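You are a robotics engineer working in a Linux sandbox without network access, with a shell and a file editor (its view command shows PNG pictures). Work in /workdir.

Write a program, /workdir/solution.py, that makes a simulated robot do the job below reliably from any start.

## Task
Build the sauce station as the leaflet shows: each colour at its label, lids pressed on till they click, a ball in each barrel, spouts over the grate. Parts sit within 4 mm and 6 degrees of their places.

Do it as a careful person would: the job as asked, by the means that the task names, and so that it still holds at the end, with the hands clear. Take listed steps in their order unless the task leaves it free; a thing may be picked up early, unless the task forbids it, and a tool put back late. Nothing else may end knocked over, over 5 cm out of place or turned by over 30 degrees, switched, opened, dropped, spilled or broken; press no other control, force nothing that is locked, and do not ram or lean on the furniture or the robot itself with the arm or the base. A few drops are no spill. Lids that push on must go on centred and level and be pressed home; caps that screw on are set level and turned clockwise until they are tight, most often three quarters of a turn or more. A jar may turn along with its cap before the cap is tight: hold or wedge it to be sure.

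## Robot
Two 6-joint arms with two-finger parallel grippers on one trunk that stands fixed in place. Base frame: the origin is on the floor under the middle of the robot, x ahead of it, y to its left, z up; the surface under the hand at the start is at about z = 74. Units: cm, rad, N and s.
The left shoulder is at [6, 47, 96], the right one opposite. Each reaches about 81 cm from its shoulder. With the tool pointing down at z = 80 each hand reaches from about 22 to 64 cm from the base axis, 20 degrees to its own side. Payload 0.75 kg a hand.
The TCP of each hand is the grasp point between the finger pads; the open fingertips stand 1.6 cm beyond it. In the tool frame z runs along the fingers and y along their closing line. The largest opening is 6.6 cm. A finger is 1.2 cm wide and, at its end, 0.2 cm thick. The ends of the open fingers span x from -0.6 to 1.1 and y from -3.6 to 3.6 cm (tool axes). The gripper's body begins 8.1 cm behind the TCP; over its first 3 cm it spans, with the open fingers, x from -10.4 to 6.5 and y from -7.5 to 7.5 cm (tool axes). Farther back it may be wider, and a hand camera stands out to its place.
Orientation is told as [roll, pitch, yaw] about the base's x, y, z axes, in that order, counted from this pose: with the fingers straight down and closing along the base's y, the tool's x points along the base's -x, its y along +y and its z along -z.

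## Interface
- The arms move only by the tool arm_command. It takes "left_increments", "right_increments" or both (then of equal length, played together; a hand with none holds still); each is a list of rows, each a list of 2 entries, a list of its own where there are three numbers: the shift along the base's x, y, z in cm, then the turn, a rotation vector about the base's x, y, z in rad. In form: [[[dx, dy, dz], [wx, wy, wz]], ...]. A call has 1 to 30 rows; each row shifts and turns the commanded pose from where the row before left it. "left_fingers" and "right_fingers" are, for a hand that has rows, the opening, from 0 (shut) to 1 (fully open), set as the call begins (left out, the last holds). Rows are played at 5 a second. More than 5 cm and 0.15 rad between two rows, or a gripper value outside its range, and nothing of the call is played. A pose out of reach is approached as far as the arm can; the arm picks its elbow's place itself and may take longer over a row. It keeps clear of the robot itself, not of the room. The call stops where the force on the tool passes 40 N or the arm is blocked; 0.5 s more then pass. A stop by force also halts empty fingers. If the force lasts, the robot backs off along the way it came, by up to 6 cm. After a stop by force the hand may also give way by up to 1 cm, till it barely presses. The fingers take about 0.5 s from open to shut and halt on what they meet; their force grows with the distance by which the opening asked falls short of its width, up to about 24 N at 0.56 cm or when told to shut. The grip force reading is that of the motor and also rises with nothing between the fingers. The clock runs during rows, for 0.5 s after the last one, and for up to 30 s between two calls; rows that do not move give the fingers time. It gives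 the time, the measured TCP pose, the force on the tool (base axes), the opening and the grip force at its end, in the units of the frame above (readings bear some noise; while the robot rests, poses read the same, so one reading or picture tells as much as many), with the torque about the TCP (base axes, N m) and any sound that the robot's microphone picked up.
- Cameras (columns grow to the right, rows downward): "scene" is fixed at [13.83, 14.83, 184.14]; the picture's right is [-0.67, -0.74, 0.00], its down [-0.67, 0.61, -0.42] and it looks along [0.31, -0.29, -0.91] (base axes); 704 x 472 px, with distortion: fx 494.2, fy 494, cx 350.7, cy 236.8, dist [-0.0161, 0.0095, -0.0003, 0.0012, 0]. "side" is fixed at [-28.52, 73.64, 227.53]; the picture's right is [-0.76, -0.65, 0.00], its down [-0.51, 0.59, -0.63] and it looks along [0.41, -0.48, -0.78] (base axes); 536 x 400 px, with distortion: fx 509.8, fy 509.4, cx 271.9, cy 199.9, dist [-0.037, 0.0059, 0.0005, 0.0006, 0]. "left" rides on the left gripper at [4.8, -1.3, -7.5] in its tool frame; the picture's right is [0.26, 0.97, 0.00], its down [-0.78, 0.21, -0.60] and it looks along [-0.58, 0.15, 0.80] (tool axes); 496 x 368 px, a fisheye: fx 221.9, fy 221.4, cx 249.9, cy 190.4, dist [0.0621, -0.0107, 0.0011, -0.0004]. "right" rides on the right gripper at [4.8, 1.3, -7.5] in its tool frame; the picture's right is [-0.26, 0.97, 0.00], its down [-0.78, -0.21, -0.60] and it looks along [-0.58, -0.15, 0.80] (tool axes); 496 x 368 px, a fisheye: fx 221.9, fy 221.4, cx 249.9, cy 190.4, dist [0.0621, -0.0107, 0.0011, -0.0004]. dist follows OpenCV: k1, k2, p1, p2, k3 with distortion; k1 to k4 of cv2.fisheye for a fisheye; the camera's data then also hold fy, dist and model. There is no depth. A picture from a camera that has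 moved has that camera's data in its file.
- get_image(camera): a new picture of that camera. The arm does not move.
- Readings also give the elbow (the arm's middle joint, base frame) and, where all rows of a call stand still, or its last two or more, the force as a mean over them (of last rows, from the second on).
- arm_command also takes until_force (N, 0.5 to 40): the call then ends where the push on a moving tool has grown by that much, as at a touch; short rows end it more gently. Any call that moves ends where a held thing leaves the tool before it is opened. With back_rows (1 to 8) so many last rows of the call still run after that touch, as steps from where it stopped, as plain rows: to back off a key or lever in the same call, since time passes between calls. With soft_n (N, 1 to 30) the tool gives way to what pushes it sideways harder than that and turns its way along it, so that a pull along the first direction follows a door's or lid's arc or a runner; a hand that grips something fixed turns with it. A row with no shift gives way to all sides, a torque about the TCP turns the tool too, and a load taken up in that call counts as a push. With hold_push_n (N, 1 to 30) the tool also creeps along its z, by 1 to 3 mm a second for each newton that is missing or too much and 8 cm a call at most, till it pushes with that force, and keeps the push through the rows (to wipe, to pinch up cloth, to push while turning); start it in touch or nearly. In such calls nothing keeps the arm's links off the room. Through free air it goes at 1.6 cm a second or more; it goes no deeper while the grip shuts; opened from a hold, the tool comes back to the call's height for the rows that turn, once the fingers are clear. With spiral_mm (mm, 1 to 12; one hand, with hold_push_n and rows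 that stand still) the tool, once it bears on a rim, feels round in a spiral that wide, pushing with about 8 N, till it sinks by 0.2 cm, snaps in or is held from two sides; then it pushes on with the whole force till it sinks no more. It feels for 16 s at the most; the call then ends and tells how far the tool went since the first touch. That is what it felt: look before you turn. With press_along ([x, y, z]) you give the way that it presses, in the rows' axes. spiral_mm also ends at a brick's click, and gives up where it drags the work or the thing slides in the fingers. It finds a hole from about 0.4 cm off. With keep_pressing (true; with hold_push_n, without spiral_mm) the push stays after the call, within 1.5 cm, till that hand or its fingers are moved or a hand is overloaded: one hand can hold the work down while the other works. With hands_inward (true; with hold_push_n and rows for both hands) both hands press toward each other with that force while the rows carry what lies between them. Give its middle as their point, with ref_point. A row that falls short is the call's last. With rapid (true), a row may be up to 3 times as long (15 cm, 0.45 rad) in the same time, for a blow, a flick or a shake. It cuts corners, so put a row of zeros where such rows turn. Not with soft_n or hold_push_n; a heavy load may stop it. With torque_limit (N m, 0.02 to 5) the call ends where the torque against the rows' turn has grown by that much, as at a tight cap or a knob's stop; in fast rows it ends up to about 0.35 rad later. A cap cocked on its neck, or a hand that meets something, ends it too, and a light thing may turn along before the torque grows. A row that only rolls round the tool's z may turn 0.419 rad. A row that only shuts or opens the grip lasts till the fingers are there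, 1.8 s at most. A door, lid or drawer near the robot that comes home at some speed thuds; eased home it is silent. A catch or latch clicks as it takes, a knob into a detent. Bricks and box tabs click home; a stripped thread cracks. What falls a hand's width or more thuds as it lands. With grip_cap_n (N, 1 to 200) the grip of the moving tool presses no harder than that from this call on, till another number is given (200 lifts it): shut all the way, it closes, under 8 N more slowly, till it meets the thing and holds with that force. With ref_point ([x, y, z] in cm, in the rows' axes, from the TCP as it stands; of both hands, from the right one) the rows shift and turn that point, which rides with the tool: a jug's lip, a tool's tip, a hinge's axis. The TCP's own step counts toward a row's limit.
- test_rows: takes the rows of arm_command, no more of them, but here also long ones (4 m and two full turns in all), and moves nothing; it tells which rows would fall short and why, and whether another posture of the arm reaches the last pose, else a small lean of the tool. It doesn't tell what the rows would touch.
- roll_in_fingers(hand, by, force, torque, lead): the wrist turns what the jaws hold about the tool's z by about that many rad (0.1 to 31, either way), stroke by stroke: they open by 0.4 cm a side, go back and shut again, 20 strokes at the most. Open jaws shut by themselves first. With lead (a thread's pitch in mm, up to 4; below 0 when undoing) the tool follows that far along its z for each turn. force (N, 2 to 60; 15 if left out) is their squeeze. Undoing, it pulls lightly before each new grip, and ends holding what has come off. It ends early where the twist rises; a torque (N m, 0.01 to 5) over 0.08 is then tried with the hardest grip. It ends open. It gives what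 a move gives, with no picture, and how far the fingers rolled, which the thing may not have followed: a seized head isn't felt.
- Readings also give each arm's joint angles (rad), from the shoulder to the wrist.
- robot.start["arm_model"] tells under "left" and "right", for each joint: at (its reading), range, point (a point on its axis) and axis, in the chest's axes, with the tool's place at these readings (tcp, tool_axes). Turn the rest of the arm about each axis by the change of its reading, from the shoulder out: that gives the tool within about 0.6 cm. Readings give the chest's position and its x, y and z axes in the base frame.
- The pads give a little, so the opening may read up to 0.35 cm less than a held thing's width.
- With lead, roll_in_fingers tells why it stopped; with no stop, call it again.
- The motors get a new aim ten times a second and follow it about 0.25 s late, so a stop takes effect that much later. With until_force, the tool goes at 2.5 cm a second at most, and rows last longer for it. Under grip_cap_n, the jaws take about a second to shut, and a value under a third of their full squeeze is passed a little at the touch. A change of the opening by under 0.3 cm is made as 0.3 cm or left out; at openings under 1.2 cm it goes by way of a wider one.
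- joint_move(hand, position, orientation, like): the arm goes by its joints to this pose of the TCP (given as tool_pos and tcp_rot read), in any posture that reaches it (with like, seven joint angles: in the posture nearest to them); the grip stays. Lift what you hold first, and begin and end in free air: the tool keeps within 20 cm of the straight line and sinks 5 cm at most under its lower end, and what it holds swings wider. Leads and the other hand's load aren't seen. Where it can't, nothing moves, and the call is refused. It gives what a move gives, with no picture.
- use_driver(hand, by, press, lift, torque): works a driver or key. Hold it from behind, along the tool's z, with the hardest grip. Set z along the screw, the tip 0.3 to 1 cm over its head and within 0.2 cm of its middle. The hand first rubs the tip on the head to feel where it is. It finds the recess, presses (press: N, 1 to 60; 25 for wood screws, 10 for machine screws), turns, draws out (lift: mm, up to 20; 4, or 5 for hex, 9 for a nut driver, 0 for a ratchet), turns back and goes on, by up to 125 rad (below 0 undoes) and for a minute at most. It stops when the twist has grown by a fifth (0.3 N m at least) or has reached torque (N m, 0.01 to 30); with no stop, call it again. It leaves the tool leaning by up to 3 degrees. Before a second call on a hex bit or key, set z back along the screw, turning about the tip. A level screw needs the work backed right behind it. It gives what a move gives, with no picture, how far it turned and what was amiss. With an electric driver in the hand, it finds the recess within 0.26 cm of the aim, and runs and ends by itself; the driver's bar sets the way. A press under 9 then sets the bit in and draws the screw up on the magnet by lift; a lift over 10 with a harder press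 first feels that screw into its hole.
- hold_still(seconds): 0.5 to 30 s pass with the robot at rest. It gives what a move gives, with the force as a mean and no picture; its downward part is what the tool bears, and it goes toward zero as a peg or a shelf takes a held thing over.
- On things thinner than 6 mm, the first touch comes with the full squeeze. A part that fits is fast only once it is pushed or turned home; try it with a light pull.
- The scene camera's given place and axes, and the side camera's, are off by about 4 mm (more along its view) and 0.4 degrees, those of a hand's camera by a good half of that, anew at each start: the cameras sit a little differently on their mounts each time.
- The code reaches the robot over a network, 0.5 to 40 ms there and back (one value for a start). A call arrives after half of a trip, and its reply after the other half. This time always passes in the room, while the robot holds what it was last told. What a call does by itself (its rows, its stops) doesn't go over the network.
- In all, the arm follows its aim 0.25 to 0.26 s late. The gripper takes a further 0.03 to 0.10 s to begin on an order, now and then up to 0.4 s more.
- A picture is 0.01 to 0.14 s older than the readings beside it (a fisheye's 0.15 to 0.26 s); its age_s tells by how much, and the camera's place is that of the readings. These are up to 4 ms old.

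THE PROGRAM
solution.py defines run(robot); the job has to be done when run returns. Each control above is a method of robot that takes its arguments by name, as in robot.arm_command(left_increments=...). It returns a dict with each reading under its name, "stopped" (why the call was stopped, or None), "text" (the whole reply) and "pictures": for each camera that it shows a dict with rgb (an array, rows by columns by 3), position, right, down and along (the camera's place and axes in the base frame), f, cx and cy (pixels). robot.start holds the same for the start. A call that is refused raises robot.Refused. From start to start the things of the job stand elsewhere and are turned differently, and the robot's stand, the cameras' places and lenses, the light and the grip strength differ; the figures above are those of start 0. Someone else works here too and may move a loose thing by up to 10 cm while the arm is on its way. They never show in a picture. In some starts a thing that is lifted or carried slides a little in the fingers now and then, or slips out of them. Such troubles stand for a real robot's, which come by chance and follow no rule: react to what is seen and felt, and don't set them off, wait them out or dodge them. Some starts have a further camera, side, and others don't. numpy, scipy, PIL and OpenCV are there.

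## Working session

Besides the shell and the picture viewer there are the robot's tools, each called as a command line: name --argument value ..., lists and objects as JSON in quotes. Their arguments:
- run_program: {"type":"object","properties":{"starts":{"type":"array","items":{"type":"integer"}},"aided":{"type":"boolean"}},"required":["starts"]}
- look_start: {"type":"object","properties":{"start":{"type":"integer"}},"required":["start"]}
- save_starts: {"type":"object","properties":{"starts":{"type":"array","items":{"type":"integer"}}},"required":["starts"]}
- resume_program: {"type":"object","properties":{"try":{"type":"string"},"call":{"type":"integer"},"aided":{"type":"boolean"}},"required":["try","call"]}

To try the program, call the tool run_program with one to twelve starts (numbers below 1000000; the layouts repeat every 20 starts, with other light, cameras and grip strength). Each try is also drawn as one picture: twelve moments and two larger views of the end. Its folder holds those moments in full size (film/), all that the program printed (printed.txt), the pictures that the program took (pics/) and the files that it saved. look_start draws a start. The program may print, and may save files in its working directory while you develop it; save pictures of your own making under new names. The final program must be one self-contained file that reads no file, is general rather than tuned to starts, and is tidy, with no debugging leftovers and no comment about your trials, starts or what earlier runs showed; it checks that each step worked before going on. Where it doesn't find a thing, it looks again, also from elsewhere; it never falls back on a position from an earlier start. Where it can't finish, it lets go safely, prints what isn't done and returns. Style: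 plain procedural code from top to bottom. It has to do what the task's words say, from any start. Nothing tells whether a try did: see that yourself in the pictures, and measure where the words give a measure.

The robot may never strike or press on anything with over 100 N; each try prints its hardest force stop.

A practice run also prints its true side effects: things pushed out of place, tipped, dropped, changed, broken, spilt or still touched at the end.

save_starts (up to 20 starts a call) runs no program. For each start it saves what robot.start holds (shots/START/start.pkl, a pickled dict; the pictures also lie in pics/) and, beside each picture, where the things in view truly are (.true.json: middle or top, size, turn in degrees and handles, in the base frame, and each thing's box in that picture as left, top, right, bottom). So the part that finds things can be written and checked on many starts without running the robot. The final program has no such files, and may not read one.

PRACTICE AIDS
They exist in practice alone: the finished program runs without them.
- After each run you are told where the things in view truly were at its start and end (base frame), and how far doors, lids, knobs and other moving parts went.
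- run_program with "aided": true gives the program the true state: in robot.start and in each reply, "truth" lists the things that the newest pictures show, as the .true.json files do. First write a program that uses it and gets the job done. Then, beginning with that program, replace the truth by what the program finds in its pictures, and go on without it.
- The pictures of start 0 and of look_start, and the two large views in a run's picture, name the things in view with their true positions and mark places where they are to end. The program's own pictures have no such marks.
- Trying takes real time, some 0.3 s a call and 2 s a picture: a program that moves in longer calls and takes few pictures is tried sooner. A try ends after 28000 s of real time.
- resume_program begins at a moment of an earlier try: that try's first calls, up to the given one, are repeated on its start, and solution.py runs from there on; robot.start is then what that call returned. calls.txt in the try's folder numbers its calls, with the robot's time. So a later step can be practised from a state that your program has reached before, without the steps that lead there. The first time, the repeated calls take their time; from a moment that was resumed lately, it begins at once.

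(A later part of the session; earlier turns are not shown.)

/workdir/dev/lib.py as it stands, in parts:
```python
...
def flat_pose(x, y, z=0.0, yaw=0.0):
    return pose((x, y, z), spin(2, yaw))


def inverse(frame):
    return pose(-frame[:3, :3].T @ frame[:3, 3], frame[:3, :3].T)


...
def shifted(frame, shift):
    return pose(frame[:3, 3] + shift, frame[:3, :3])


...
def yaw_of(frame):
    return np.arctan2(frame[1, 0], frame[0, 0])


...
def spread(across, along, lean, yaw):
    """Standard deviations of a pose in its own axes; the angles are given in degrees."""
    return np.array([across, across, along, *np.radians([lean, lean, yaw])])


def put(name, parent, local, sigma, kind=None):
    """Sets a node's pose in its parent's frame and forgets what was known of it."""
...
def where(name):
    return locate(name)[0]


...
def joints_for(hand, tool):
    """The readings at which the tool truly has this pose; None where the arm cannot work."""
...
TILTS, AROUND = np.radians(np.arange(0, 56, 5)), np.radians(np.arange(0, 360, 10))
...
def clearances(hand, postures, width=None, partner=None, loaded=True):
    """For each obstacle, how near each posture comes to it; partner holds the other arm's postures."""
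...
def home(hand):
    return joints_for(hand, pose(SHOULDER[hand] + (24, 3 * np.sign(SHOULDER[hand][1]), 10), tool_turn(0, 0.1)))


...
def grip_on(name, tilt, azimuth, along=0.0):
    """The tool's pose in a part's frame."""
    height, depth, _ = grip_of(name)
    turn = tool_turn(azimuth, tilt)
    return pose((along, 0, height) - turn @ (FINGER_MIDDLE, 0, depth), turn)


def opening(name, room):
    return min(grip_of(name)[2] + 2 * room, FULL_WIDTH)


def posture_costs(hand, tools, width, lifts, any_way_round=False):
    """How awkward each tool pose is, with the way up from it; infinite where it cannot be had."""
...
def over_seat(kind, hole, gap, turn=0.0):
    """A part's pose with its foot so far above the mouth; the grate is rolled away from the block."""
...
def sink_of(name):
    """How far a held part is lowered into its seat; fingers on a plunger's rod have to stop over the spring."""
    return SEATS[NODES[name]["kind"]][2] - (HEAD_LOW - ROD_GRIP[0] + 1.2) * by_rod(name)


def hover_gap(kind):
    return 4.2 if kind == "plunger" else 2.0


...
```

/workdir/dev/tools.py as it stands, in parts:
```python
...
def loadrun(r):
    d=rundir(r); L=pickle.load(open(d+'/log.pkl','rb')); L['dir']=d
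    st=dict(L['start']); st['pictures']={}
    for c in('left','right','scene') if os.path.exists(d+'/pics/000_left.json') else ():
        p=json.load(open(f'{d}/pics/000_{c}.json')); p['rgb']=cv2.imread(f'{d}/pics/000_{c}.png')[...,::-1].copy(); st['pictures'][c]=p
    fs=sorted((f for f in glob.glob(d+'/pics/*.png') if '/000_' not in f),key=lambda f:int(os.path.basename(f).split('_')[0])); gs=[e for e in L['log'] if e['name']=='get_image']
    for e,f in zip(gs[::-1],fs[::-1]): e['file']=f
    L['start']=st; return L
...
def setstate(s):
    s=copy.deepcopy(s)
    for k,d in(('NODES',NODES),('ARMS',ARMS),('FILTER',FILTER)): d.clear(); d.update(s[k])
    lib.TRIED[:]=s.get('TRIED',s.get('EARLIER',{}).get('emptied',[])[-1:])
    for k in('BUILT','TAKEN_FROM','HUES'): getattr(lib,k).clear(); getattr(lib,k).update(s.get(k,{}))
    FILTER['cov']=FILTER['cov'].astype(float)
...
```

```bash
cd /workdir && grep -n "plan grate\|place grate" runs/030_start263/notes.txt | head; cat dev/see.py | head -50; ls runs/030_start263 | head -20; cat src/h_slide.py
```

```text
45:[92] plan grate right 13.44 10.05 1
60:[107] place grate 1 5.37 0.
from tools import *
# see.py RUN cols size item...   item = call[:thing[:half cm[:z]]][+]   (+ draws the fitted edges)
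def atcall(L,c):
    return [e for e in L['log'] if e['name']=='get_image' and e['call']>=c][0]
def tile(L,item,size):
    over=item.endswith('+'); p=item.rstrip('+').split(':'); e=atcall(L,int(p[0])); setstate(e['state']); v=picture(L,e)
    if over: v['report']=observe(v)
    own=NODES[v['camera']]['parent']; c=np.array([v['cx'],v['cy']]); h=184
    if len(p)>1:
        n=p[1].replace('_',' '); pt=apply(where(n),(0,0,float(p[3])) if len(p)>3 else middle_of(NODES[n]['kind'])); loc=apply(inverse(where(v['camera'])),pt)
        c=project(v,loc); h=v['f']*(float(p[2]) if len(p)>2 else 6)/np.linalg.norm(loc)
    s=size/2/h; M=np.array([[s,0,size/2-s*c[0]],[0,s,size/2-s*c[1]]])
    im=cv2.warpAffine((255*(v['rgb'][...,::-1]/255.)**.75).astype(np.uint8),M,(size,size),flags=cv2.INTER_CUBIC)
    if over:
        for n,ed in visible_edges(v,things()).items():
            px,nr,w,_=edge_rows(v,relative(v,n)[0],*ed[:2]); off,wo=edge_offsets(v,px,nr,.7)
            for u,o,k in zip(px@M[:,:2].T+M[:,2],off,wo): cv2.circle(im,tuple(np.round(u*16).astype(int).tolist()),16,(0,255,0) if k>.1 and abs(o)<1.1 else (255,0,255),-1,cv2.LINE_AA,4)
    im=(im[::-1,::-1] if own else im).copy(); cv2.putText(im,f"{e['call']} {v['camera'][:1]}",(4,16),0,.55,(0,255,255),1); return im
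if __name__=='__main__':
    Ls={}; run_=sys.argv[1]; ims=[]
    for it in sys.argv[4:]:
        if it[0]=='@': run_=it[1:]; continue
        if run_ not in Ls: Ls[run_]=loadrun(run_)
        ims.append(tile(Ls[run_],it,int(sys.argv[3])))
    sheet(ims,int(sys.argv[2]))
calls.txt
film
film.png
log.pkl
notes.txt
pics
printed.txt
solution.py


# ---------------------------------------------------------------- sliding the station within reach of both arms

# Places on the table are complex numbers here, and the station's turn is a unit complex number.
HOLES = np.array([(hole - 1) * HOLE_PITCH + 1j * HOLE_Y for hole in range(3)])
OUTLINE = np.array([x + 1j * y for x in np.linspace(-BLOCK_X, BLOCK_X, 5) for y in (APRON_FRONT, BLOCK_BACK)])
BALANCE, FRICTION_RADIUS = 2j, 11.0
PEG, PEG_DEPTH, PEG_PLAY, EASY_REACH, PEG_REACH = np.array([0.3, 0, 0.3]), 1.2, 1.7, 64.0, 69.0
# The shut fingers catch in one of the three holes or, to draw the station forwards only, behind the front lip of its recess.
CATCHES = np.r_[HOLES, HOLES.real + 1j * (RECESS_FRONT + PEG_PLAY + 0.5)]


def flat(name):
    frame = where(name)
    return complex(*frame[:2, 3]), np.exp(1j * yaw_of(frame))


def reach_of(hand, places):
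    return abs(places - complex(*SHOULDER[hand][:2]))


def dragged(place, turn, peg, shift):
    """Where the station gets to when a point of it is drawn a short way."""
    lever = turn * (peg - BALANCE)
    after = turn * np.exp(1j * (lever.conj() * shift).imag / (FRICTION_RADIUS ** 2 + abs(lever) ** 2))
    return place + (turn - after) * peg + shift, after


def room_round(place, turn):
    """How far the station is from the trays, and from the table's near edge, which runs just before them."""
    points, room, edge = place[:, None] + turn[:, None] * OUTLINE, 99.0, 99.0
    for tray, left, right, near, far in (("jar tray", -JAR_TRAY_X, JAR_TRAY_X, JAR_TRAY_NEAR, JAR_TRAY_FAR),
                                         ("pump tray", PUMP_TRAY_LEFT, PUMP_TRAY_RIGHT, PUMP_TRAY_NEAR, PUMP_TRAY_FAR)):
        origin, axis = flat(tray)
        local = (points - origin) / axis
        room = np.minimum(room, np.max([left - local.real, local.real - right, near - local.imag, local.imag - far], 0).min(1))
        edge = min(edge, (origin + axis * ((left + right) / 2 + 1j * near)).real - 1.5)
    return room, points.real.min(1) - edge


def awkwardness(place, turn):
    """How badly a place of the station suits the work of both arms."""
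    holes = place[:, None] + turn[:, None] * HOLES
    room, edge = room_round(place, turn)
    stretch = np.array([reach_of("left", holes).max(1) - 68.5, reach_of("right", holes).max(1) - 65.5])
    excess = [*stretch, 0.25 * (abs(np.angle(turn * np.exp(0.75j), deg=True)) - 40), 1.5 * (0.5 - room), -1.5 * edge]
    return (np.hypot(np.maximum(excess, 0), 1.5) - 1.5).sum(0) + 0.4 * (np.clip(stretch - 4, 0, 5) ** 2).sum(0)


def plan_strokes(failed, margin, gain):
    """The first of the strokes that best bring the station into reach, as (catch, shift); None if none gains this much."""
    place, turn = (np.array([part]) for part in flat("station"))
    spent, first, best = np.zeros(1), None, (awkwardness(place, turn)[0] - gain, None)
    least_room = min(margin, room_round(place, turn)[0][0] - 0.2)
    ways = np.exp(2j * np.pi * np.arange(20) / 20)
    for _ in range(6):
        source, catch, way = (part.ravel() for part in np.meshgrid(range(len(place)), range(len(CATCHES)), ways))
        source, catch, way = (part[(catch < 3) | ((way / turn[source]).imag < -0.85)] for part in (source, catch, way))
        place, turn, spent, ends = place[source], turn[source], spent[source] + np.where(catch < 3, 0.7, 1.2), []
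        needed, usable = {hand: reach_of(hand, place + turn * CATCHES[catch]) for hand in HANDS}, True
        for length in range(1, 15):
            for spot, direction in failed:
                spent = spent + 0.5 * (abs(place + turn * CATCHES[catch] - spot) < 5) * ((way / direction).real > 0.85)
            place, turn = dragged(place, turn, CATCHES[catch], way)
            room, edge = room_round(place, turn)
            needed = {hand: np.maximum(needed[hand], reach_of(hand, place + turn * CATCHES[catch])) for hand in HANDS}
            reach, usable = np.minimum(*needed.values()), usable & (room > least_room) & (edge > -3.5)
            keep, effort = usable & (reach < PEG_REACH), 0.03 * length + 0.3 * np.maximum(reach - EASY_REACH, 0)
            if length in (2, 3, 5, 7, 10, 14):
                stroke = np.c_[catch, length * way] if first is None else first[source]
                ends.append((place[keep], turn[keep], (spent + effort)[keep], stroke[keep]))
        place, turn, spent, first = (np.concatenate(part) for part in zip(*ends))
        if not len(place):
            break
        cost = spent + awkwardness(place, turn)
        order = np.argsort(cost)
        cells = np.c_[np.round(place[order] / 2), np.round(np.angle(turn[order]) / 0.12)]
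        order = order[np.sort(np.unique(np.c_[cells.real, cells.imag], axis=0, return_index=True)[1])[:70]]
        if cost[order[0]] < best[0]:
            best = (cost[order[0]], (int(first[order[0], 0].real), first[order[0], 1]))
        place, turn, spent, first = place[order], turn[order], spent[order], first[order]
    return best[1]


def peg_posture(hand, point, way, lean):
    """The posture with the shut fingers at a point; as far as the arm's reach allows, their tips lean ahead along the way."""
    azimuth = bearing(hand, point)
    outward, aside, _ = np.clip(2 * spin(2, -azimuth) @ way, -1, 1)
    for tilt in np.arange(lean * (0.75 if outward > 0 else 0.45) * outward, 0.9, 0.02):
        turn = tool_turn(azimuth, tilt, lean * aside)
        joints = joints_for(hand, pose(point - turn @ PEG, turn))
        if joints is not None and joints[2] > JOINT_LOW[2] + 0.15:
            return joints
    raise Mishap("the station is out of reach")


def choose_lean(hand, points, way, leans, pushed):
    """The first of these leans at which the shut fingers pass the points with the hand clear of all but what it pushes."""
    for lean in leans:
        gaps = clearances(hand, [peg_posture(hand, point, way, lean) for point in points], 0)
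        room = min(gap.min() for name, gap in gaps.items() if name not in ("station", pushed))
        if room > (0.2 if lean == leans[-1] else 0.8):
            return lean
    raise Mishap(f"there is no room to slide the {pushed}")


def pull(robot, hand, start, way, lengths, lean, press):
    """Leads the fingers along a line; the soft joints' aims lead by a level pull that grows with what they fall short."""
    arm, force = ARMS[hand], 6 * way - (0, 0, press)
    for length in [*lengths[1:], lengths[-1], lengths[-1], lengths[-1]]:
        wanted = peg_posture(hand, start + length * way, way, lean)
        aim = wanted + joint_torques(hand, wanted, start + length * way, force) / STIFFNESS
        aim -= expected_lag(hand, wanted, np.sign(wanted - arm["joints"]))
        play(robot, hand, np.linspace(arm["aim"], aim, 7)[1:], rest=1)
        short = start + length * way - apply(where(hand), PEG)
        force = force + 3.5 * short * (1, 1, 0) * (length > PEG_PLAY)
        note("drag", length, short, force, arm["force"])  #dev
        if np.hypot(*force[:2]) > 28 or not -1.5 < short[2] < 1.1 or length == lengths[-1] and short @ way < 0.5:
            break
    play(robot, hand, np.linspace(arm["aim"], arm["joints"] - expected_lag(hand, arm["joints"], np.zeros(6)), 5)[1:])


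def drag(robot, hand, catch, shift):
    """Puts the shut fingers into a catch of the station and draws it along."""
    height = BLOCK_TOP - PEG_DEPTH if catch < 3 else RECESS_FLOOR + FINGERTIP - PEG[2]
    inside = np.array([CATCHES[catch].real, CATCHES[catch].imag, height])
    start, way = apply(where("station"), inside), np.array([shift.real, shift.imag, 0]) / abs(shift)
    lengths = np.linspace(0, abs(shift) + PEG_PLAY, 3 + int(abs(shift) / 2))
    travel(robot, OTHER[hand], home(OTHER[hand]), FULL_WIDTH)
    lean = choose_lean(hand, start + np.outer(lengths, way), way, (0.48, 0.3, 0) if catch < 3 else (0.3, 0), "station")
    travel(robot, hand, peg_posture(hand, start + (0, 0, 9), way, lean), FULL_WIDTH)
    expect(shows(look(robot, hand), "station"), "the station is not where it was")
    start = apply(where("station"), inside)
    for lifts, width in (((8, 7, 6, 5.5, 5), 0), ((4, 3, 2, 1.2, 0.5, 0), None)):
        follow(robot, hand, [peg_posture(hand, start + (0, 0, lift), way, lean) for lift in lifts], width)
    with suppress(Mishap):
        pull(robot, hand, start, way, lengths, lean, 0 if catch < 3 else 8)
    end = apply(where(hand), PEG)
    place, turn = flat("station")
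    for _ in range(10):
        place, turn = dragged(place, turn, CATCHES[catch], complex(*(end - start - PEG_PLAY * way)[:2]) / 10)
    put("station", "table", flat_pose(place.real, place.imag, 0, np.angle(turn)), spread(1.0, 0, 0, 5))
    note("dragged", hand, catch, np.round(shift, 1), lean, end - start - PEG_PLAY * way, np.round(place, 1), np.angle(turn, deg=True))  #dev
    retreat = ((0.4, 0), (0.8, 0.3), (1.1, 1), (1.2, 2), (1.2, 3.5), (1.2, 5), (1.2, 6.5), (1.2, 8))
    follow(robot, hand, [peg_posture(hand, end - back * way + (0, 0, lift), way, lean) for back, lift in retreat], free=False)


def find_station(robot, hand):
    """Looks at the station from a hand and, where that does not show it, from the scene camera."""
    for eye in (hand, OTHER[hand], hand):
        view = show(robot, eye, apply(where("station"), [(0, 0, BLOCK_TOP)]), 0.9, 24)
        if view and not shows(view, "station") and search(view, "station", where("station")[:3, 3], 12, 0.42):
            observe(view)
        if view and shows(view, "station"):
            note("station", match(view, "station"), np.round(flat("station")[0], 1), np.angle(flat("station")[1], deg=True))  #dev
            return
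        search(overview(robot), "station", where("station")[:3, 3], 20, 0.3)
    raise Mishap("the station cannot be found")


def bring_station_near(robot):
    """Slides the station stroke by stroke, and shuns the strokes that got it nowhere."""
    failed = []
    find_station(robot, "right")
    for _ in range(30):
        stroke = plan_strokes(failed, 0.6, 0) or plan_strokes(failed, -0.2, 4)
        if stroke is None:
            break
        (place, turn), (catch, shift) = flat("station"), stroke
        spot = place + turn * CATCHES[catch]
        hand = min(HANDS, key=lambda hand: reach_of(hand, spot + np.array([0, shift])).max())
        try:
            drag(robot, hand, catch, shift)
        except Mishap as mishap:
            note("MISHAP", mishap)  #dev
            rise(robot, hand, 6)
            unsettle("station")
        find_station(robot, hand)
        place, turn = flat("station")
        if abs(place + turn * CATCHES[catch] - spot) < min(0.5 * abs(shift), 2.5):
            note("failed stroke")  #dev
            failed.append((place + turn * CATCHES[catch], shift / abs(shift)))
    note("slid", awkwardness(*(np.array([part]) for part in flat("station")))[0])  #dev
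```

```bash
cd /workdir && cat dev/tools.py | head -80; sed -n 30,75p runs/030_start263/notes.txt | cut -c1-220; grep -h "plan grate" runs/02[3-8]*/notes.txt | awk '{print $4,$5,$6}' | sort -k2 -n | awk '{printf "%s/%s ", $2,$3}'
```

```text
import sys,pickle,json,glob,copy,time,os
sys.path.insert(0,'/workdir/dev')
import numpy as np, cv2
import lib
from lib import *
np.set_printoptions(precision=2,suppress=True,linewidth=220)
def rundir(r):
    return r if os.path.isdir(str(r)) else sorted(glob.glob(f'/workdir/runs/*_start{r}'))[-1]
def loadrun(r):
    d=rundir(r); L=pickle.load(open(d+'/log.pkl','rb')); L['dir']=d
    st=dict(L['start']); st['pictures']={}
    for c in('left','right','scene') if os.path.exists(d+'/pics/000_left.json') else ():
        p=json.load(open(f'{d}/pics/000_{c}.json')); p['rgb']=cv2.imread(f'{d}/pics/000_{c}.png')[...,::-1].copy(); st['pictures'][c]=p
    fs=sorted((f for f in glob.glob(d+'/pics/*.png') if '/000_' not in f),key=lambda f:int(os.path.basename(f).split('_')[0])); gs=[e for e in L['log'] if e['name']=='get_image']
    for e,f in zip(gs[::-1],fs[::-1]): e['file']=f
    L['start']=st; return L
def picture(L,e):
    c=e['args']['camera']; p=dict(e['reply']['pictures'][c]); p['rgb']=cv2.imread(e['file'])[...,::-1].copy(); return prepare(p,c)
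def getstate(): return copy.deepcopy(dict(NODES=NODES,ARMS=ARMS,FILTER=FILTER))
def setstate(s):
    s=copy.deepcopy(s)
    for k,d in(('NODES',NODES),('ARMS',ARMS),('FILTER',FILTER)): d.clear(); d.update(s[k])
    lib.TRIED[:]=s.get('TRIED',s.get('EARLIER',{}).get('emptied',[])[-1:])
    for k in('BUILT','TAKEN_FROM','HUES'): getattr(lib,k).clear(); getattr(lib,k).update(s.get(k,{}))
    FILTER['cov']=FILTER['cov'].astype(float)
def draw(view,names=None,s=2,crop=None,text=''):
    im=cv2.resize((255*(view['rgb'][...,::-1]/255.)**.7).astype(np.uint8),None,fx=s,fy=s,interpolation=cv2.INTER_CUBIC)
    own=NODES[view['camera']]['parent']; names=list(names or things())+([own] if own and ARMS[own]['width']>6.54 and not carried(own) else [])
    for n,e in visible_edges(view,names).items():
        px,nr,w,_=edge_rows(view,relative(view,n)[0],*e[:2]); off,wo=edge_offsets(view,px,nr,.7)
        for u,o,k in zip(px,off,wo): cv2.circle(im,tuple(np.round(((u+.5)*s-.5)*16).astype(int)),13,(0,255,0) if k>.1 and abs(o)<1.1 else (255,0,255),-1,cv2.LINE_AA,4)
    if crop is not None:
        c=(project(view,apply(inverse(where(view['camera'])),crop[0]))*s).astype(int); h=crop[1]; im=cv2.copyMakeBorder(im,2000,2000,2000,2000,0)[2000+c[1]-h:2000+c[1]+h,2000+c[0]-h:2000+c[0]+h]
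    im=(im[::-1,::-1] if own else im).copy(); cv2.putText(im,text,(4,16),0,.55,(0,255,255),1); return im
def sheet(ims,cols,out='/workdir/tmp/a.png'):
    ims=[cv2.resize(i,ims[0].shape[1::-1]) for i in ims]
    while len(ims)%cols: ims.append(ims[0]*0)
    cv2.imwrite(out,np.vstack([np.hstack(ims[i:i+cols]) for i in range(0,len(ims),cols)]))
def from_truth(T,sg=0.03):
    g=lambda n:sorted([t for t in T if n in t['name']],key=lambda t:-t['centre'][1])
    t=g('station')[0]; put('station','table',flat_pose(*t['centre'][:2],0,np.radians(t['yaw'])),spread(sg,0,0,.3),'station')
    for kind,n in(('jar tray','ball'),('pump tray','barrel')):
        b=np.array([t['centre'] for t in g(n)]); v=b[2]-b[0]
        if n=='barrel' and np.linalg.norm(b[0]+b[2]-2*b[1])>.5: b[2]=2*b[1]-b[0]; v=b[2]-b[0]
        put(kind,'table',flat_pose(*b.mean(0)[:2],0,np.arctan2(v[1],v[0])),spread(sg,0,0,.3),kind)
    def add(name,kind,tray,c,z,yaw,s): put(name,tray,inverse(where(tray))@flat_pose(c[0],c[1],z,np.radians(yaw)),s,kind)
    for i in range(3):
        add(f'jar {i}','jar','jar tray',g('jar')[i]['centre'],74.4,0,spread(.05,0,0,0))
        add(f'ball {i}','ball','jar tray',g('ball')[i]['centre'],75.22-lib.BALL_R,0,spread(.05,.05,0,0))
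        put(f'lid {i}','jar tray',flat_pose((i-1)*8.4,9.5,.4),spread(1,0,0,0),'lid')
        add(f'barrel {i}','barrel','pump tray',g('barrel')[i]['centre'],74.4,0,spread(.08,0,1,0))
        add(f'spring {i}','spring','pump tray',g('spring')[i]['centre'],74.4,g('spring')[i]['yaw'],spread(.05,0,0,1))
        t=g('plunger')[i]; put(f'plunger {i}','pump tray',flat_pose((i-1)*6.6,13.7,.4),spread(.15,.05,2,3),'plunger')
    put('grate','pump tray',flat_pose(13.9,3,.4,np.pi/2),spread(.6,0,0,2),'grate')
def replay(L,each=None,truth=True):
    begin(L['start']); first=True
    for e in L['log']:
        if e['name']!='get_image':
            old={h:ARMS[h]['joints'] for h in HANDS}; take_readings(e['reply'])
            for h in HANDS:
                d=40*np.linalg.norm(ARMS[h]['joints']-old[h])
                if d>.05: renew_slack(h,d)
        else:
            v=picture(L,e)
            if first and truth: from_truth(e['reply']['truth'])
            first=False; t=time.time(); v['report']=observe(v); v['dt']=time.time()-t
            if each: each(v,e)
def loadold(run,s):
    O=pickle.load(open(f'/workdir/runs/{run}_start{s}/log.pkl','rb')); T=json.load(open(f'/workdir/shots/{s}/pics/000_scene.true.json'))['things']; log=[]
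    fs=sorted((f for f in glob.glob(f'/workdir/runs/{run}_start{s}/pics/*.png') if '/000_' not in f),key=lambda f:int(os.path.basename(f).split('_')[0]))
    for i,(tag,c,r,rd) in enumerate(O):
        log+=[dict(name='arm_command',reply=rd),dict(name='get_image',call=int(os.path.basename(fs[i])[:3]),args=dict(camera=c),file=fs[i],reply=dict(truth=T,pictures={c:{k:v for k,v in r['pictures'][c].items() if k!='rgb'}}))]
    return dict(log=log,start=pickle.load(open(f'/workdir/shots/{s}/start.pkl','rb')))
def setdim(**k):
    for n,v in k.items(): setattr(lib,n,v)
    SHAPES.update(lib.make_shapes())
[65] drag 10.47 [ 0.25 -0.06  0.32] [-0.67 10.14  0.  ] [ -7.6 -19.6   2.4]
[66] drag 12.21 [-0.03  0.15  0.24] [-0.75 10.68  0.  ] [ -5.9 -19.8   2. ]
[67] drag 13.96 [-0.37  0.23  0.16] [-2.06 11.49  0.  ] [ -4.6 -20.1   3.1]
[68] drag 15.7 [0.09 0.05 0.26] [-1.74 11.68  0.  ] [ -6.7 -21.6   1.9]
[69] dragged right 0 (-4.3+13.3j) 0.48 [-4.47 13.29 -0.26] (42.5+2.6j) 0.55
[72] station 0.71 (42.7+2.4j) -1.7
[80] drag 1.74 [ 0.08 -0.04  0.18] [ 2.13 -5.84  0.  ] [-10.8  13.9   2.2]
[81] drag 3.48 [-0.22 -0.7   0.09] [ 1.36 -8.28  0.  ] [-15.9  23.6   9. ]
[82] drag 5.22 [-0.42 -0.81  0.12] [ -0.12 -11.13   0.  ] [-15.4  25.5   5.3]
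[83] drag 6.96 [-0.16 -0.63  0.22] [ -0.69 -13.35   0.  ] [-12.2  26.6   2.7]
[84] drag 8.7 [ 0.09 -0.26  0.24] [ -0.38 -14.26   0.  ] [-13.3  26.7   2.6]
[85] dragged left 1 (2.2-6.7j) 0.48 [ 2.16 -6.28 -0.24] (44.8-3.9j) -3.04
[88] station 0.72 (44.7-4j) -4.66
[88] slid 0.44
[88] {0: 'brown', 1: 'yellow', 2: 'red'}
[92] plan grate right 13.44 10.05 1
[92] tight route right -0.45 [1.86 1.02] {}
[96] slot shift right camera 0.
[96] slots 9.18
[96] before grate 0.72
[96] slots 9.18
[98] slot shift right camera -0.
[98] slots 8.93
[98] before grate 0.76
[98] slots 8.93
[99] down [ 0.17 -0.06  0.32]
[104] at grip [-0.08 -0.11 -0.3 ]
[105] grip grate 4.94
[107] slot shift right camera 0.05
[107] lifted grate 0.86 4.94
[107] place grate 1 5.37 0.
[114] slot shift right camera -0.11
[114] align [ 0.01 -0.34  1.27] [0.92 0.23 0.12] [0.71, 0.77] [0.68, 0.77]
[114] slots 1.82
[119] slot shift right camera -0.02
[119] align [0.07 0.02 0.04] [ 0.02 -0.37 -0.06] [0.68, 0.78] [0.71, 0.76]
[119] slots 2.11
[121] lowered 0.36 [-0.   -0.03 -0.17] 15.64
[125] inspect grate left 0.87
[125] slots 2.09
[126] slot shift right camera 0.02
[126] inspect grate right 0.83
[126] slots 9.11
[126] placed grate [-0.   -0.19  0.02] 0.42 -0.08
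[131] plan jar 1 left 3.61 35. 2
[135] before jar 1 0.77
inf/20.05 inf/20.05 inf/20.05 inf/20.05 inf/20.05 inf/20.05 inf/20.05 inf/20.05 inf/20.05 inf/20.05 7.6/0.05 8.05/0.05 8.72/5.05 10.32/9.95 11.94/5.05 12.12/5.05 12.32/5.05 12.42/5.05 12.44/5.05 12.52/5.05 12.65/10.05 12.66/5.05 12.68/5.05 12.69/5.05 13.16/10.05 13.22/5.05 13.29/10.05 13.34/10.05 13.38/5.05 13.44/5.05 13.49/5.05 13.55/5.05 13.55/5.05 13.56/5.05 13.57/5.05 13.6/5.05 13.73/5.05 13.99/0.05 14.07/5.05 14.08/5.05 
```

```bash
cd /workdir && cat > tmp/g1.py <<'E'
import sys; sys.path.insert(0,'/workdir/dev')
from tools import *
L=loadrun('runs/030_start263')
e=[e for e in L['log'] if e['name']=='get_image' and e['call']<=92][-1]; setstate(e['state'])
print(e['call'], where('station')[:3,3], np.degrees(yaw_of(where('station'))), where('grate')[:3,3], np.degrees(yaw_of(where('grate'))))
def tab(hand='right'):
    name='grate'
    ways, around = np.array(list(product(TILTS - 0.35, np.linspace(-6, 6, 11)))), (0, np.pi)
    grips = [grip_on(name, tilt, azimuth, along * np.cos(azimuth)) for tilt, along in ways for azimuth in around]
    goal=over_seat('grate',1,-sink_of(name)); headroom=sink_of(name)+hover_gap('grate')
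    picks, places = (posture_costs(hand, frame @ grips, opening(name, room), (0, 2.5, lift), False).reshape(len(ways), -1) for frame, room, lift in ((where(name), 0.8, 5), (goal, 0.4, headroom)))
    return ways,picks,places,grips
ways,picks,places,grips=tab()
np.set_printoptions(precision=1)
for k in (0,1):
    print('picks',k); print(picks[:,k].reshape(-1,11))
print('places'); print(places.min(1).reshape(-1,11))
put('station','table',flat_pose(44.4,-4.8,0,np.radians(-4)),spread(.1,0,0,1))
ways,picks,places,grips=tab()
print('places at failed pose'); print(places.min(1).reshape(-1,11))
print(picks.min(1).reshape(-1,11))
E
./py tmp/g1.py
```

```text
92 [44.67 -3.97 73.82] -4.659549929442837 [ 47.87 -44.51  74.23] 0.4731737866659065
picks 0
[[ inf  inf  inf  inf  8.4  7.6  8.3  8.2  inf  inf  inf]
 [ inf  inf  inf  inf  inf  7.   8.1  8.2  8.2  inf  inf]
 [ inf  inf  inf  inf  inf  7.1  8.   8.   8.1  inf  inf]
 [ inf  inf  inf  inf  inf  inf  7.4  7.9  7.9  7.9  inf]
 [ inf  inf  inf  inf  inf  inf  9.8  7.6  7.6  7.7  7.8]
 [ inf  inf  inf  inf  inf  inf  inf  8.9  7.4  7.6  7.8]
 [ inf  inf  inf  inf  inf  inf  inf  inf  8.4  7.7  8. ]
 [ 6.4  inf  inf  inf  inf  inf  inf  inf  inf  7.8  8.1]
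 [ inf  inf  inf  inf  inf  inf  inf  inf  inf 11.4  8.5]
 [ inf  inf  inf  inf  inf  inf  inf  inf  inf  inf 10.7]
 [ inf  inf  inf  inf  inf  inf  inf  inf  inf  inf  inf]
 [ inf  inf  inf  inf  inf  inf  inf  inf  inf  inf  inf]]
picks 1
[[inf inf inf inf inf inf inf inf inf inf inf]
 [inf inf inf inf inf inf inf inf inf inf inf]
 [inf inf inf inf inf inf inf inf inf inf inf]
 [inf inf inf inf inf inf inf inf inf inf inf]
 [inf inf inf inf inf inf inf inf inf inf inf]
 [inf inf inf inf inf inf inf inf inf inf inf]
 [inf inf inf inf inf inf inf inf inf inf inf]
 [inf inf inf inf inf inf inf inf inf inf inf]
 [inf inf inf inf inf inf inf inf inf inf inf]
 [inf inf inf inf inf inf inf inf inf inf inf]
 [inf inf inf inf inf inf inf inf inf inf inf]
 [inf inf inf inf inf inf inf inf inf inf inf]]
places
[[inf inf inf inf inf inf inf inf inf inf inf]
 [6.8 6.7 6.7 6.7 6.7 6.7 6.6 6.6 6.7 7.1 8.2]
 [6.4 6.4 6.4 6.3 6.3 6.3 6.3 6.3 6.3 6.3 6.4]
 [6.  6.  6.  6.  5.9 5.9 5.9 5.9 5.9 5.8 5.8]
 [5.6 5.6 5.6 5.6 5.6 5.5 5.5 5.5 5.5 5.5 5.5]
 [5.9 5.8 5.8 5.8 5.8 5.8 5.7 5.7 5.7 5.7 5.7]
 [6.2 6.1 6.1 6.1 6.1 6.1 6.  6.  6.  6.  6. ]
 [6.7 6.7 6.6 6.5 6.5 6.4 6.4 6.3 6.3 6.3 6.3]
 [7.3 7.2 7.2 7.1 7.  6.9 6.9 6.8 6.7 6.7 6.6]
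 [inf inf inf inf inf inf inf inf inf inf inf]
 [inf inf inf inf inf inf inf inf inf inf inf]
 [inf inf inf inf inf inf inf inf inf inf inf]]
places at failed pose
[[inf inf inf inf inf inf inf inf inf inf inf]
 [6.7 6.7 6.7 6.7 6.7 6.6 6.6 6.6 6.6 6.8 7.5]
 [6.4 6.4 6.3 6.3 6.3 6.3 6.3 6.3 6.2 6.2 6.3]
 [6.  6.  6.  5.9 5.9 5.9 5.9 5.9 5.8 5.8 5.8]
 [5.6 5.6 5.6 5.6 5.5 5.5 5.5 5.5 5.5 5.5 5.4]
 [5.8 5.8 5.8 5.8 5.8 5.7 5.7 5.7 5.7 5.7 5.7]
 [6.2 6.2 6.1 6.1 6.1 6.  6.  6.  6.  6.  6. ]
 [6.8 6.7 6.6 6.6 6.5 6.4 6.4 6.3 6.3 6.3 6.3]
 [7.4 7.4 7.3 7.2 7.1 7.  6.9 6.8 6.8 6.7 6.6]
 [inf inf inf inf inf inf inf inf inf inf inf]
 [inf inf inf inf inf inf inf inf inf inf inf]
 [inf inf inf inf inf inf inf inf inf inf inf]]
[[ inf  inf  inf  inf  8.4  7.6  8.3  8.2  inf  inf  inf]
 [ inf  inf  inf  inf  inf  7.   8.1  8.2  8.2  inf  inf]
 [ inf  inf  inf  inf  inf  7.1  8.   8.   8.1  inf  inf]
 [ inf  inf  inf  inf  inf  inf  7.4  7.9  7.9  7.9  inf]
 [ inf  inf  inf  inf  inf  inf  9.8  7.6  7.6  7.7  7.8]
 [ inf  inf  inf  inf  inf  inf  inf  8.9  7.4  7.6  7.8]
 [ inf  inf  inf  inf  inf  inf  inf  inf  8.4  7.7  8. ]
 [ 6.4  inf  inf  inf  inf  inf  inf  inf  inf  7.8  8.1]
 [ inf  inf  inf  inf  inf  inf  inf  inf  inf 11.4  8.5]
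 [ inf  inf  inf  inf  inf  inf  inf  inf  inf  inf 10.7]
 [ inf  inf  inf  inf  inf  inf  inf  inf  inf  inf  inf]
 [ inf  inf  inf  inf  inf  inf  inf  inf  inf  inf  inf]]
```

```bash
cd /workdir && ls runs/029_start263/pics | tr '\n' ' '; cat tmp/sh1.py
```

```text
000_left.json 000_left.png 000_right.json 000_right.png 000_scene.json 000_scene.png 000_side.json 000_side.png 008_scene.json 008_scene.png 011_left.json 011_left.png 014_left.json 014_left.png 018_right.json 018_right.png 021_right.json 021_right.png 027_right.json 027_right.png 031_right.json 031_right.png 051_right.json 051_right.png 058_left.json 058_left.png 071_left.json 071_left.png 078_right.json 078_right.png 096_right.json 096_right.png 102_left.json 102_left.png 115_left.json 115_left.png 120_scene.json 120_scene.png 124_right.json 124_right.png 134_scene.json 134_scene.png 137_right.json 137_right.png 143_scene.json 143_scene.png 146_right.json 146_right.png 152_scene.json 152_scene.png 154_right.json 154_right.png 160_scene.json 160_scene.png 163_right.json 163_right.png 170_scene.json 170_scene.png 172_right.json 172_right.png 177_scene.json 177_scene.png 180_right.json 180_right.png 186_scene.json 186_scene.png 188_right.json 188_right.png 193_scene.json 193_scene.png 196_right.json 196_right.png 203_scene.json 203_scene.png 205_right.json 205_right.png 210_scene.json 210_scene.png 213_right.json 213_right.png import sys,cv2,numpy as np
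d=sys.argv[1]; ims=[]
for n in sys.argv[3:]:
    im=cv2.imread(f'{d}/pics/{n}.png'); im=(255*(im/255.)**.75).astype(np.uint8)
    if 'scene' not in n: im=im[::-1,::-1].copy()
    im=cv2.resize(im,(496,368)); cv2.putText(im,n,(4,16),0,.55,(0,255,255),1); ims.append(im)
c=int(sys.argv[2])
while len(ims)%c: ims.append(np.zeros_like(ims[0]))
cv2.imwrite('tmp/a.png',np.vstack([np.hstack(ims[i:i+c]) for i in range(0,len(ims),c)]))
```

```bash
cd /workdir && cat >> tmp/g1.py <<'E'
np.set_printoptions(precision=2)
for i in range(len(ways)):
    if i%11 in (4,5,6,7,8) and i//11<7:
        tool=where('grate')@grips[2*i]
        col=[joints_for('right',shifted(tool,(0,0,l))) for l in (0,2.5,5)]
        if any(c is None for c in col): print(ways[i],'noIK'); continue
        g=clearances('right',col[:2],opening('grate',0.8),[home('left')],loaded=False)
        print(ways[i],{k:np.round(v,2).tolist() for k,v in g.items() if v.min()<1.0})
print(inverse(where('pump tray'))@where('grate'))
E
./py tmp/g1.py | tail -42; ./py tmp/sh1.py runs/029_start263 3 018_right 021_right 124_right 137_right 146_right 154_right; grep -n "PUMP_TRAY\|pump tray" src/b_shapes.py
```

```text
 [ inf  inf  inf  inf  inf  inf  inf  inf  inf  inf 10.7]
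 [ inf  inf  inf  inf  inf  inf  inf  inf  inf  inf  inf]
 [ inf  inf  inf  inf  inf  inf  inf  inf  inf  inf  inf]]
[-0.35 -1.2 ] {'table': [0.67, 3.17], 'barrel 2': [0.8, 0.3], 'plunger 2': [0.19, 1.02], 'grate': [0.77, 1.8]}
[-0.35  0.  ] {'table': [0.67, 3.17], 'plunger 2': [0.11, 0.39], 'grate': [0.77, 1.8]}
[-0.35  1.2 ] {'table': [0.67, 3.17], 'plunger 2': [0.06, 0.26], 'grate': [0.77, 1.8]}
[-0.35  2.4 ] {'table': [0.67, 3.17], 'plunger 2': [0.06, 0.26], 'grate': [0.77, 1.8]}
[-0.35  3.6 ] {'table': [0.67, 3.17], 'plunger 2': [-0.67, 0.26], 'grate': [0.77, 1.8]}
[-0.26 -1.2 ] {'table': [0.69, 3.19], 'barrel 2': [0.29, -0.06], 'plunger 2': [0.6, 1.34], 'grate': [0.77, 1.81]}
[-0.26  0.  ] {'table': [0.69, 3.19], 'barrel 2': [1.35, 0.86], 'plunger 2': [0.17, 0.6], 'grate': [0.77, 1.81]}
[-0.26  1.2 ] {'table': [0.69, 3.19], 'plunger 2': [0.06, 0.29], 'grate': [0.77, 1.81]}
[-0.26  2.4 ] {'table': [0.69, 3.19], 'plunger 2': [0.06, 0.28], 'grate': [0.77, 1.81]}
[-0.26  3.6 ] {'table': [0.69, 3.19], 'plunger 2': [0.06, 0.28], 'grate': [0.77, 1.81]}
[-0.18 -1.2 ] {'table': [0.71, 3.21], 'barrel 2': [-0.34, -0.37], 'grate': [0.77, 1.83]}
[-0.18  0.  ] {'table': [0.71, 3.21], 'barrel 2': [0.65, 0.47], 'plunger 2': [0.45, 0.89], 'grate': [0.77, 1.83]}
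[-0.18  1.2 ] {'table': [0.71, 3.21], 'plunger 2': [0.06, 0.37], 'grate': [0.77, 1.83]}
[-0.18  2.4 ] {'table': [0.71, 3.21], 'plunger 2': [0.06, 0.34], 'grate': [0.77, 1.83]}
[-0.18  3.6 ] {'table': [0.71, 3.21], 'plunger 2': [0.06, 0.33], 'grate': [0.77, 1.83]}
[-0.09 -1.2 ] {'table': [0.73, 3.23], 'barrel 2': [-0.84, -0.59], 'grate': [0.77, 1.85]}
[-0.09  0.  ] {'table': [0.73, 3.23], 'barrel 2': [-0.06, 0.12], 'plunger 2': [0.61, 1.25], 'grate': [0.77, 1.85]}
[-0.09  1.2 ] {'table': [0.73, 3.23], 'barrel 2': [0.98, 1.07], 'plunger 2': [0.17, 0.56], 'grate': [0.77, 1.85]}
[-0.09  2.4 ] {'table': [0.73, 3.23], 'plunger 2': [0.06, 0.4], 'grate': [0.77, 1.85]}
[-0.09  3.6 ] {'table': [0.73, 3.23], 'plunger 2': [0.06, 0.39], 'grate': [0.77, 1.85]}
[-0.  -1.2] {'table': [0.75, 3.25], 'pump tray': [0.96, 2.0], 'barrel 2': [-1.53, -0.71], 'grate': [0.77, 1.87]}
[-0.  0.] {'table': [0.75, 3.25], 'barrel 2': [-0.63, -0.2], 'plunger 2': [0.86, 1.63], 'grate': [0.77, 1.87]}
[-0.   1.2] {'table': [0.75, 3.25], 'barrel 2': [0.2, 0.63], 'plunger 2': [0.38, 0.83], 'grate': [0.77, 1.87]}
[-0.   2.4] {'table': [0.75, 3.25], 'plunger 2': [0.08, 0.47], 'grate': [0.77, 1.87]}
[-0.   3.6] {'table': [0.75, 3.25], 'plunger 2': [0.08, 0.46], 'grate': [0.77, 1.87]}
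[ 0.09 -1.2 ] {'table': [0.72, 3.22], 'pump tray': [0.84, 1.97], 'barrel 2': [-1.84, -0.8], 'grate': [0.77, 1.84]}
[0.09 0.  ] {'table': [0.72, 3.22], 'barrel 2': [-1.25, -0.58], 'grate': [0.77, 1.84]}
[0.09 1.2 ] {'table': [0.72, 3.22], 'barrel 2': [-0.53, 0.11], 'plunger 2': [0.49, 1.15], 'grate': [0.77, 1.84]}
[0.09 2.4 ] {'table': [0.72, 3.22], 'barrel 2': [0.48, 1.06], 'plunger 2': [0.23, 0.59], 'grate': [0.77, 1.84]}
[0.09 3.6 ] {'table': [0.72, 3.22], 'plunger 2': [0.1, 0.52], 'grate': [0.77, 1.84]}
[ 0.17 -1.2 ] {'table': [0.7, 3.2], 'pump tray': [0.71, 1.93], 'barrel 2': [-1.48, -0.95], 'grate': [0.77, 1.82]}
[0.17 0.  ] {'table': [0.7, 3.2], 'pump tray': [0.99, 2.4], 'barrel 2': [-1.77, -0.89], 'grate': [0.77, 1.82]}
[0.17 1.2 ] {'table': [0.7, 3.2], 'barrel 2': [-1.04, -0.38], 'plunger 2': [0.71, 1.51], 'grate': [0.77, 1.82]}
[0.17 2.4 ] {'table': [0.7, 3.2], 'barrel 2': [-0.33, 0.5], 'plunger 2': [0.36, 0.79], 'grate': [0.77, 1.82]}
[0.17 3.6 ] {'table': [0.7, 3.2], 'barrel 2': [0.78, 1.53], 'plunger 2': [0.12, 0.56], 'grate': [0.77, 1.82]}
[[-0.   -1.   -0.   13.88]
 [ 1.   -0.    0.    3.04]
 [-0.   -0.    1.    0.4 ]
 [ 0.    0.    0.    1.  ]]
22:PUMP_TRAY_LEFT, PUMP_TRAY_RIGHT, PUMP_TRAY_NEAR, PUMP_TRAY_FAR = -9.38, 17.25, -11.88, 17.88
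85:    edges = rectangle(PUMP_TRAY_LEFT, PUMP_TRAY_RIGHT, PUMP_TRAY_NEAR, PUMP_TRAY_FAR, TRAY_TOP, 1.2, (30, 30))
113:        "pump tray": pump_tray_shape(),
```

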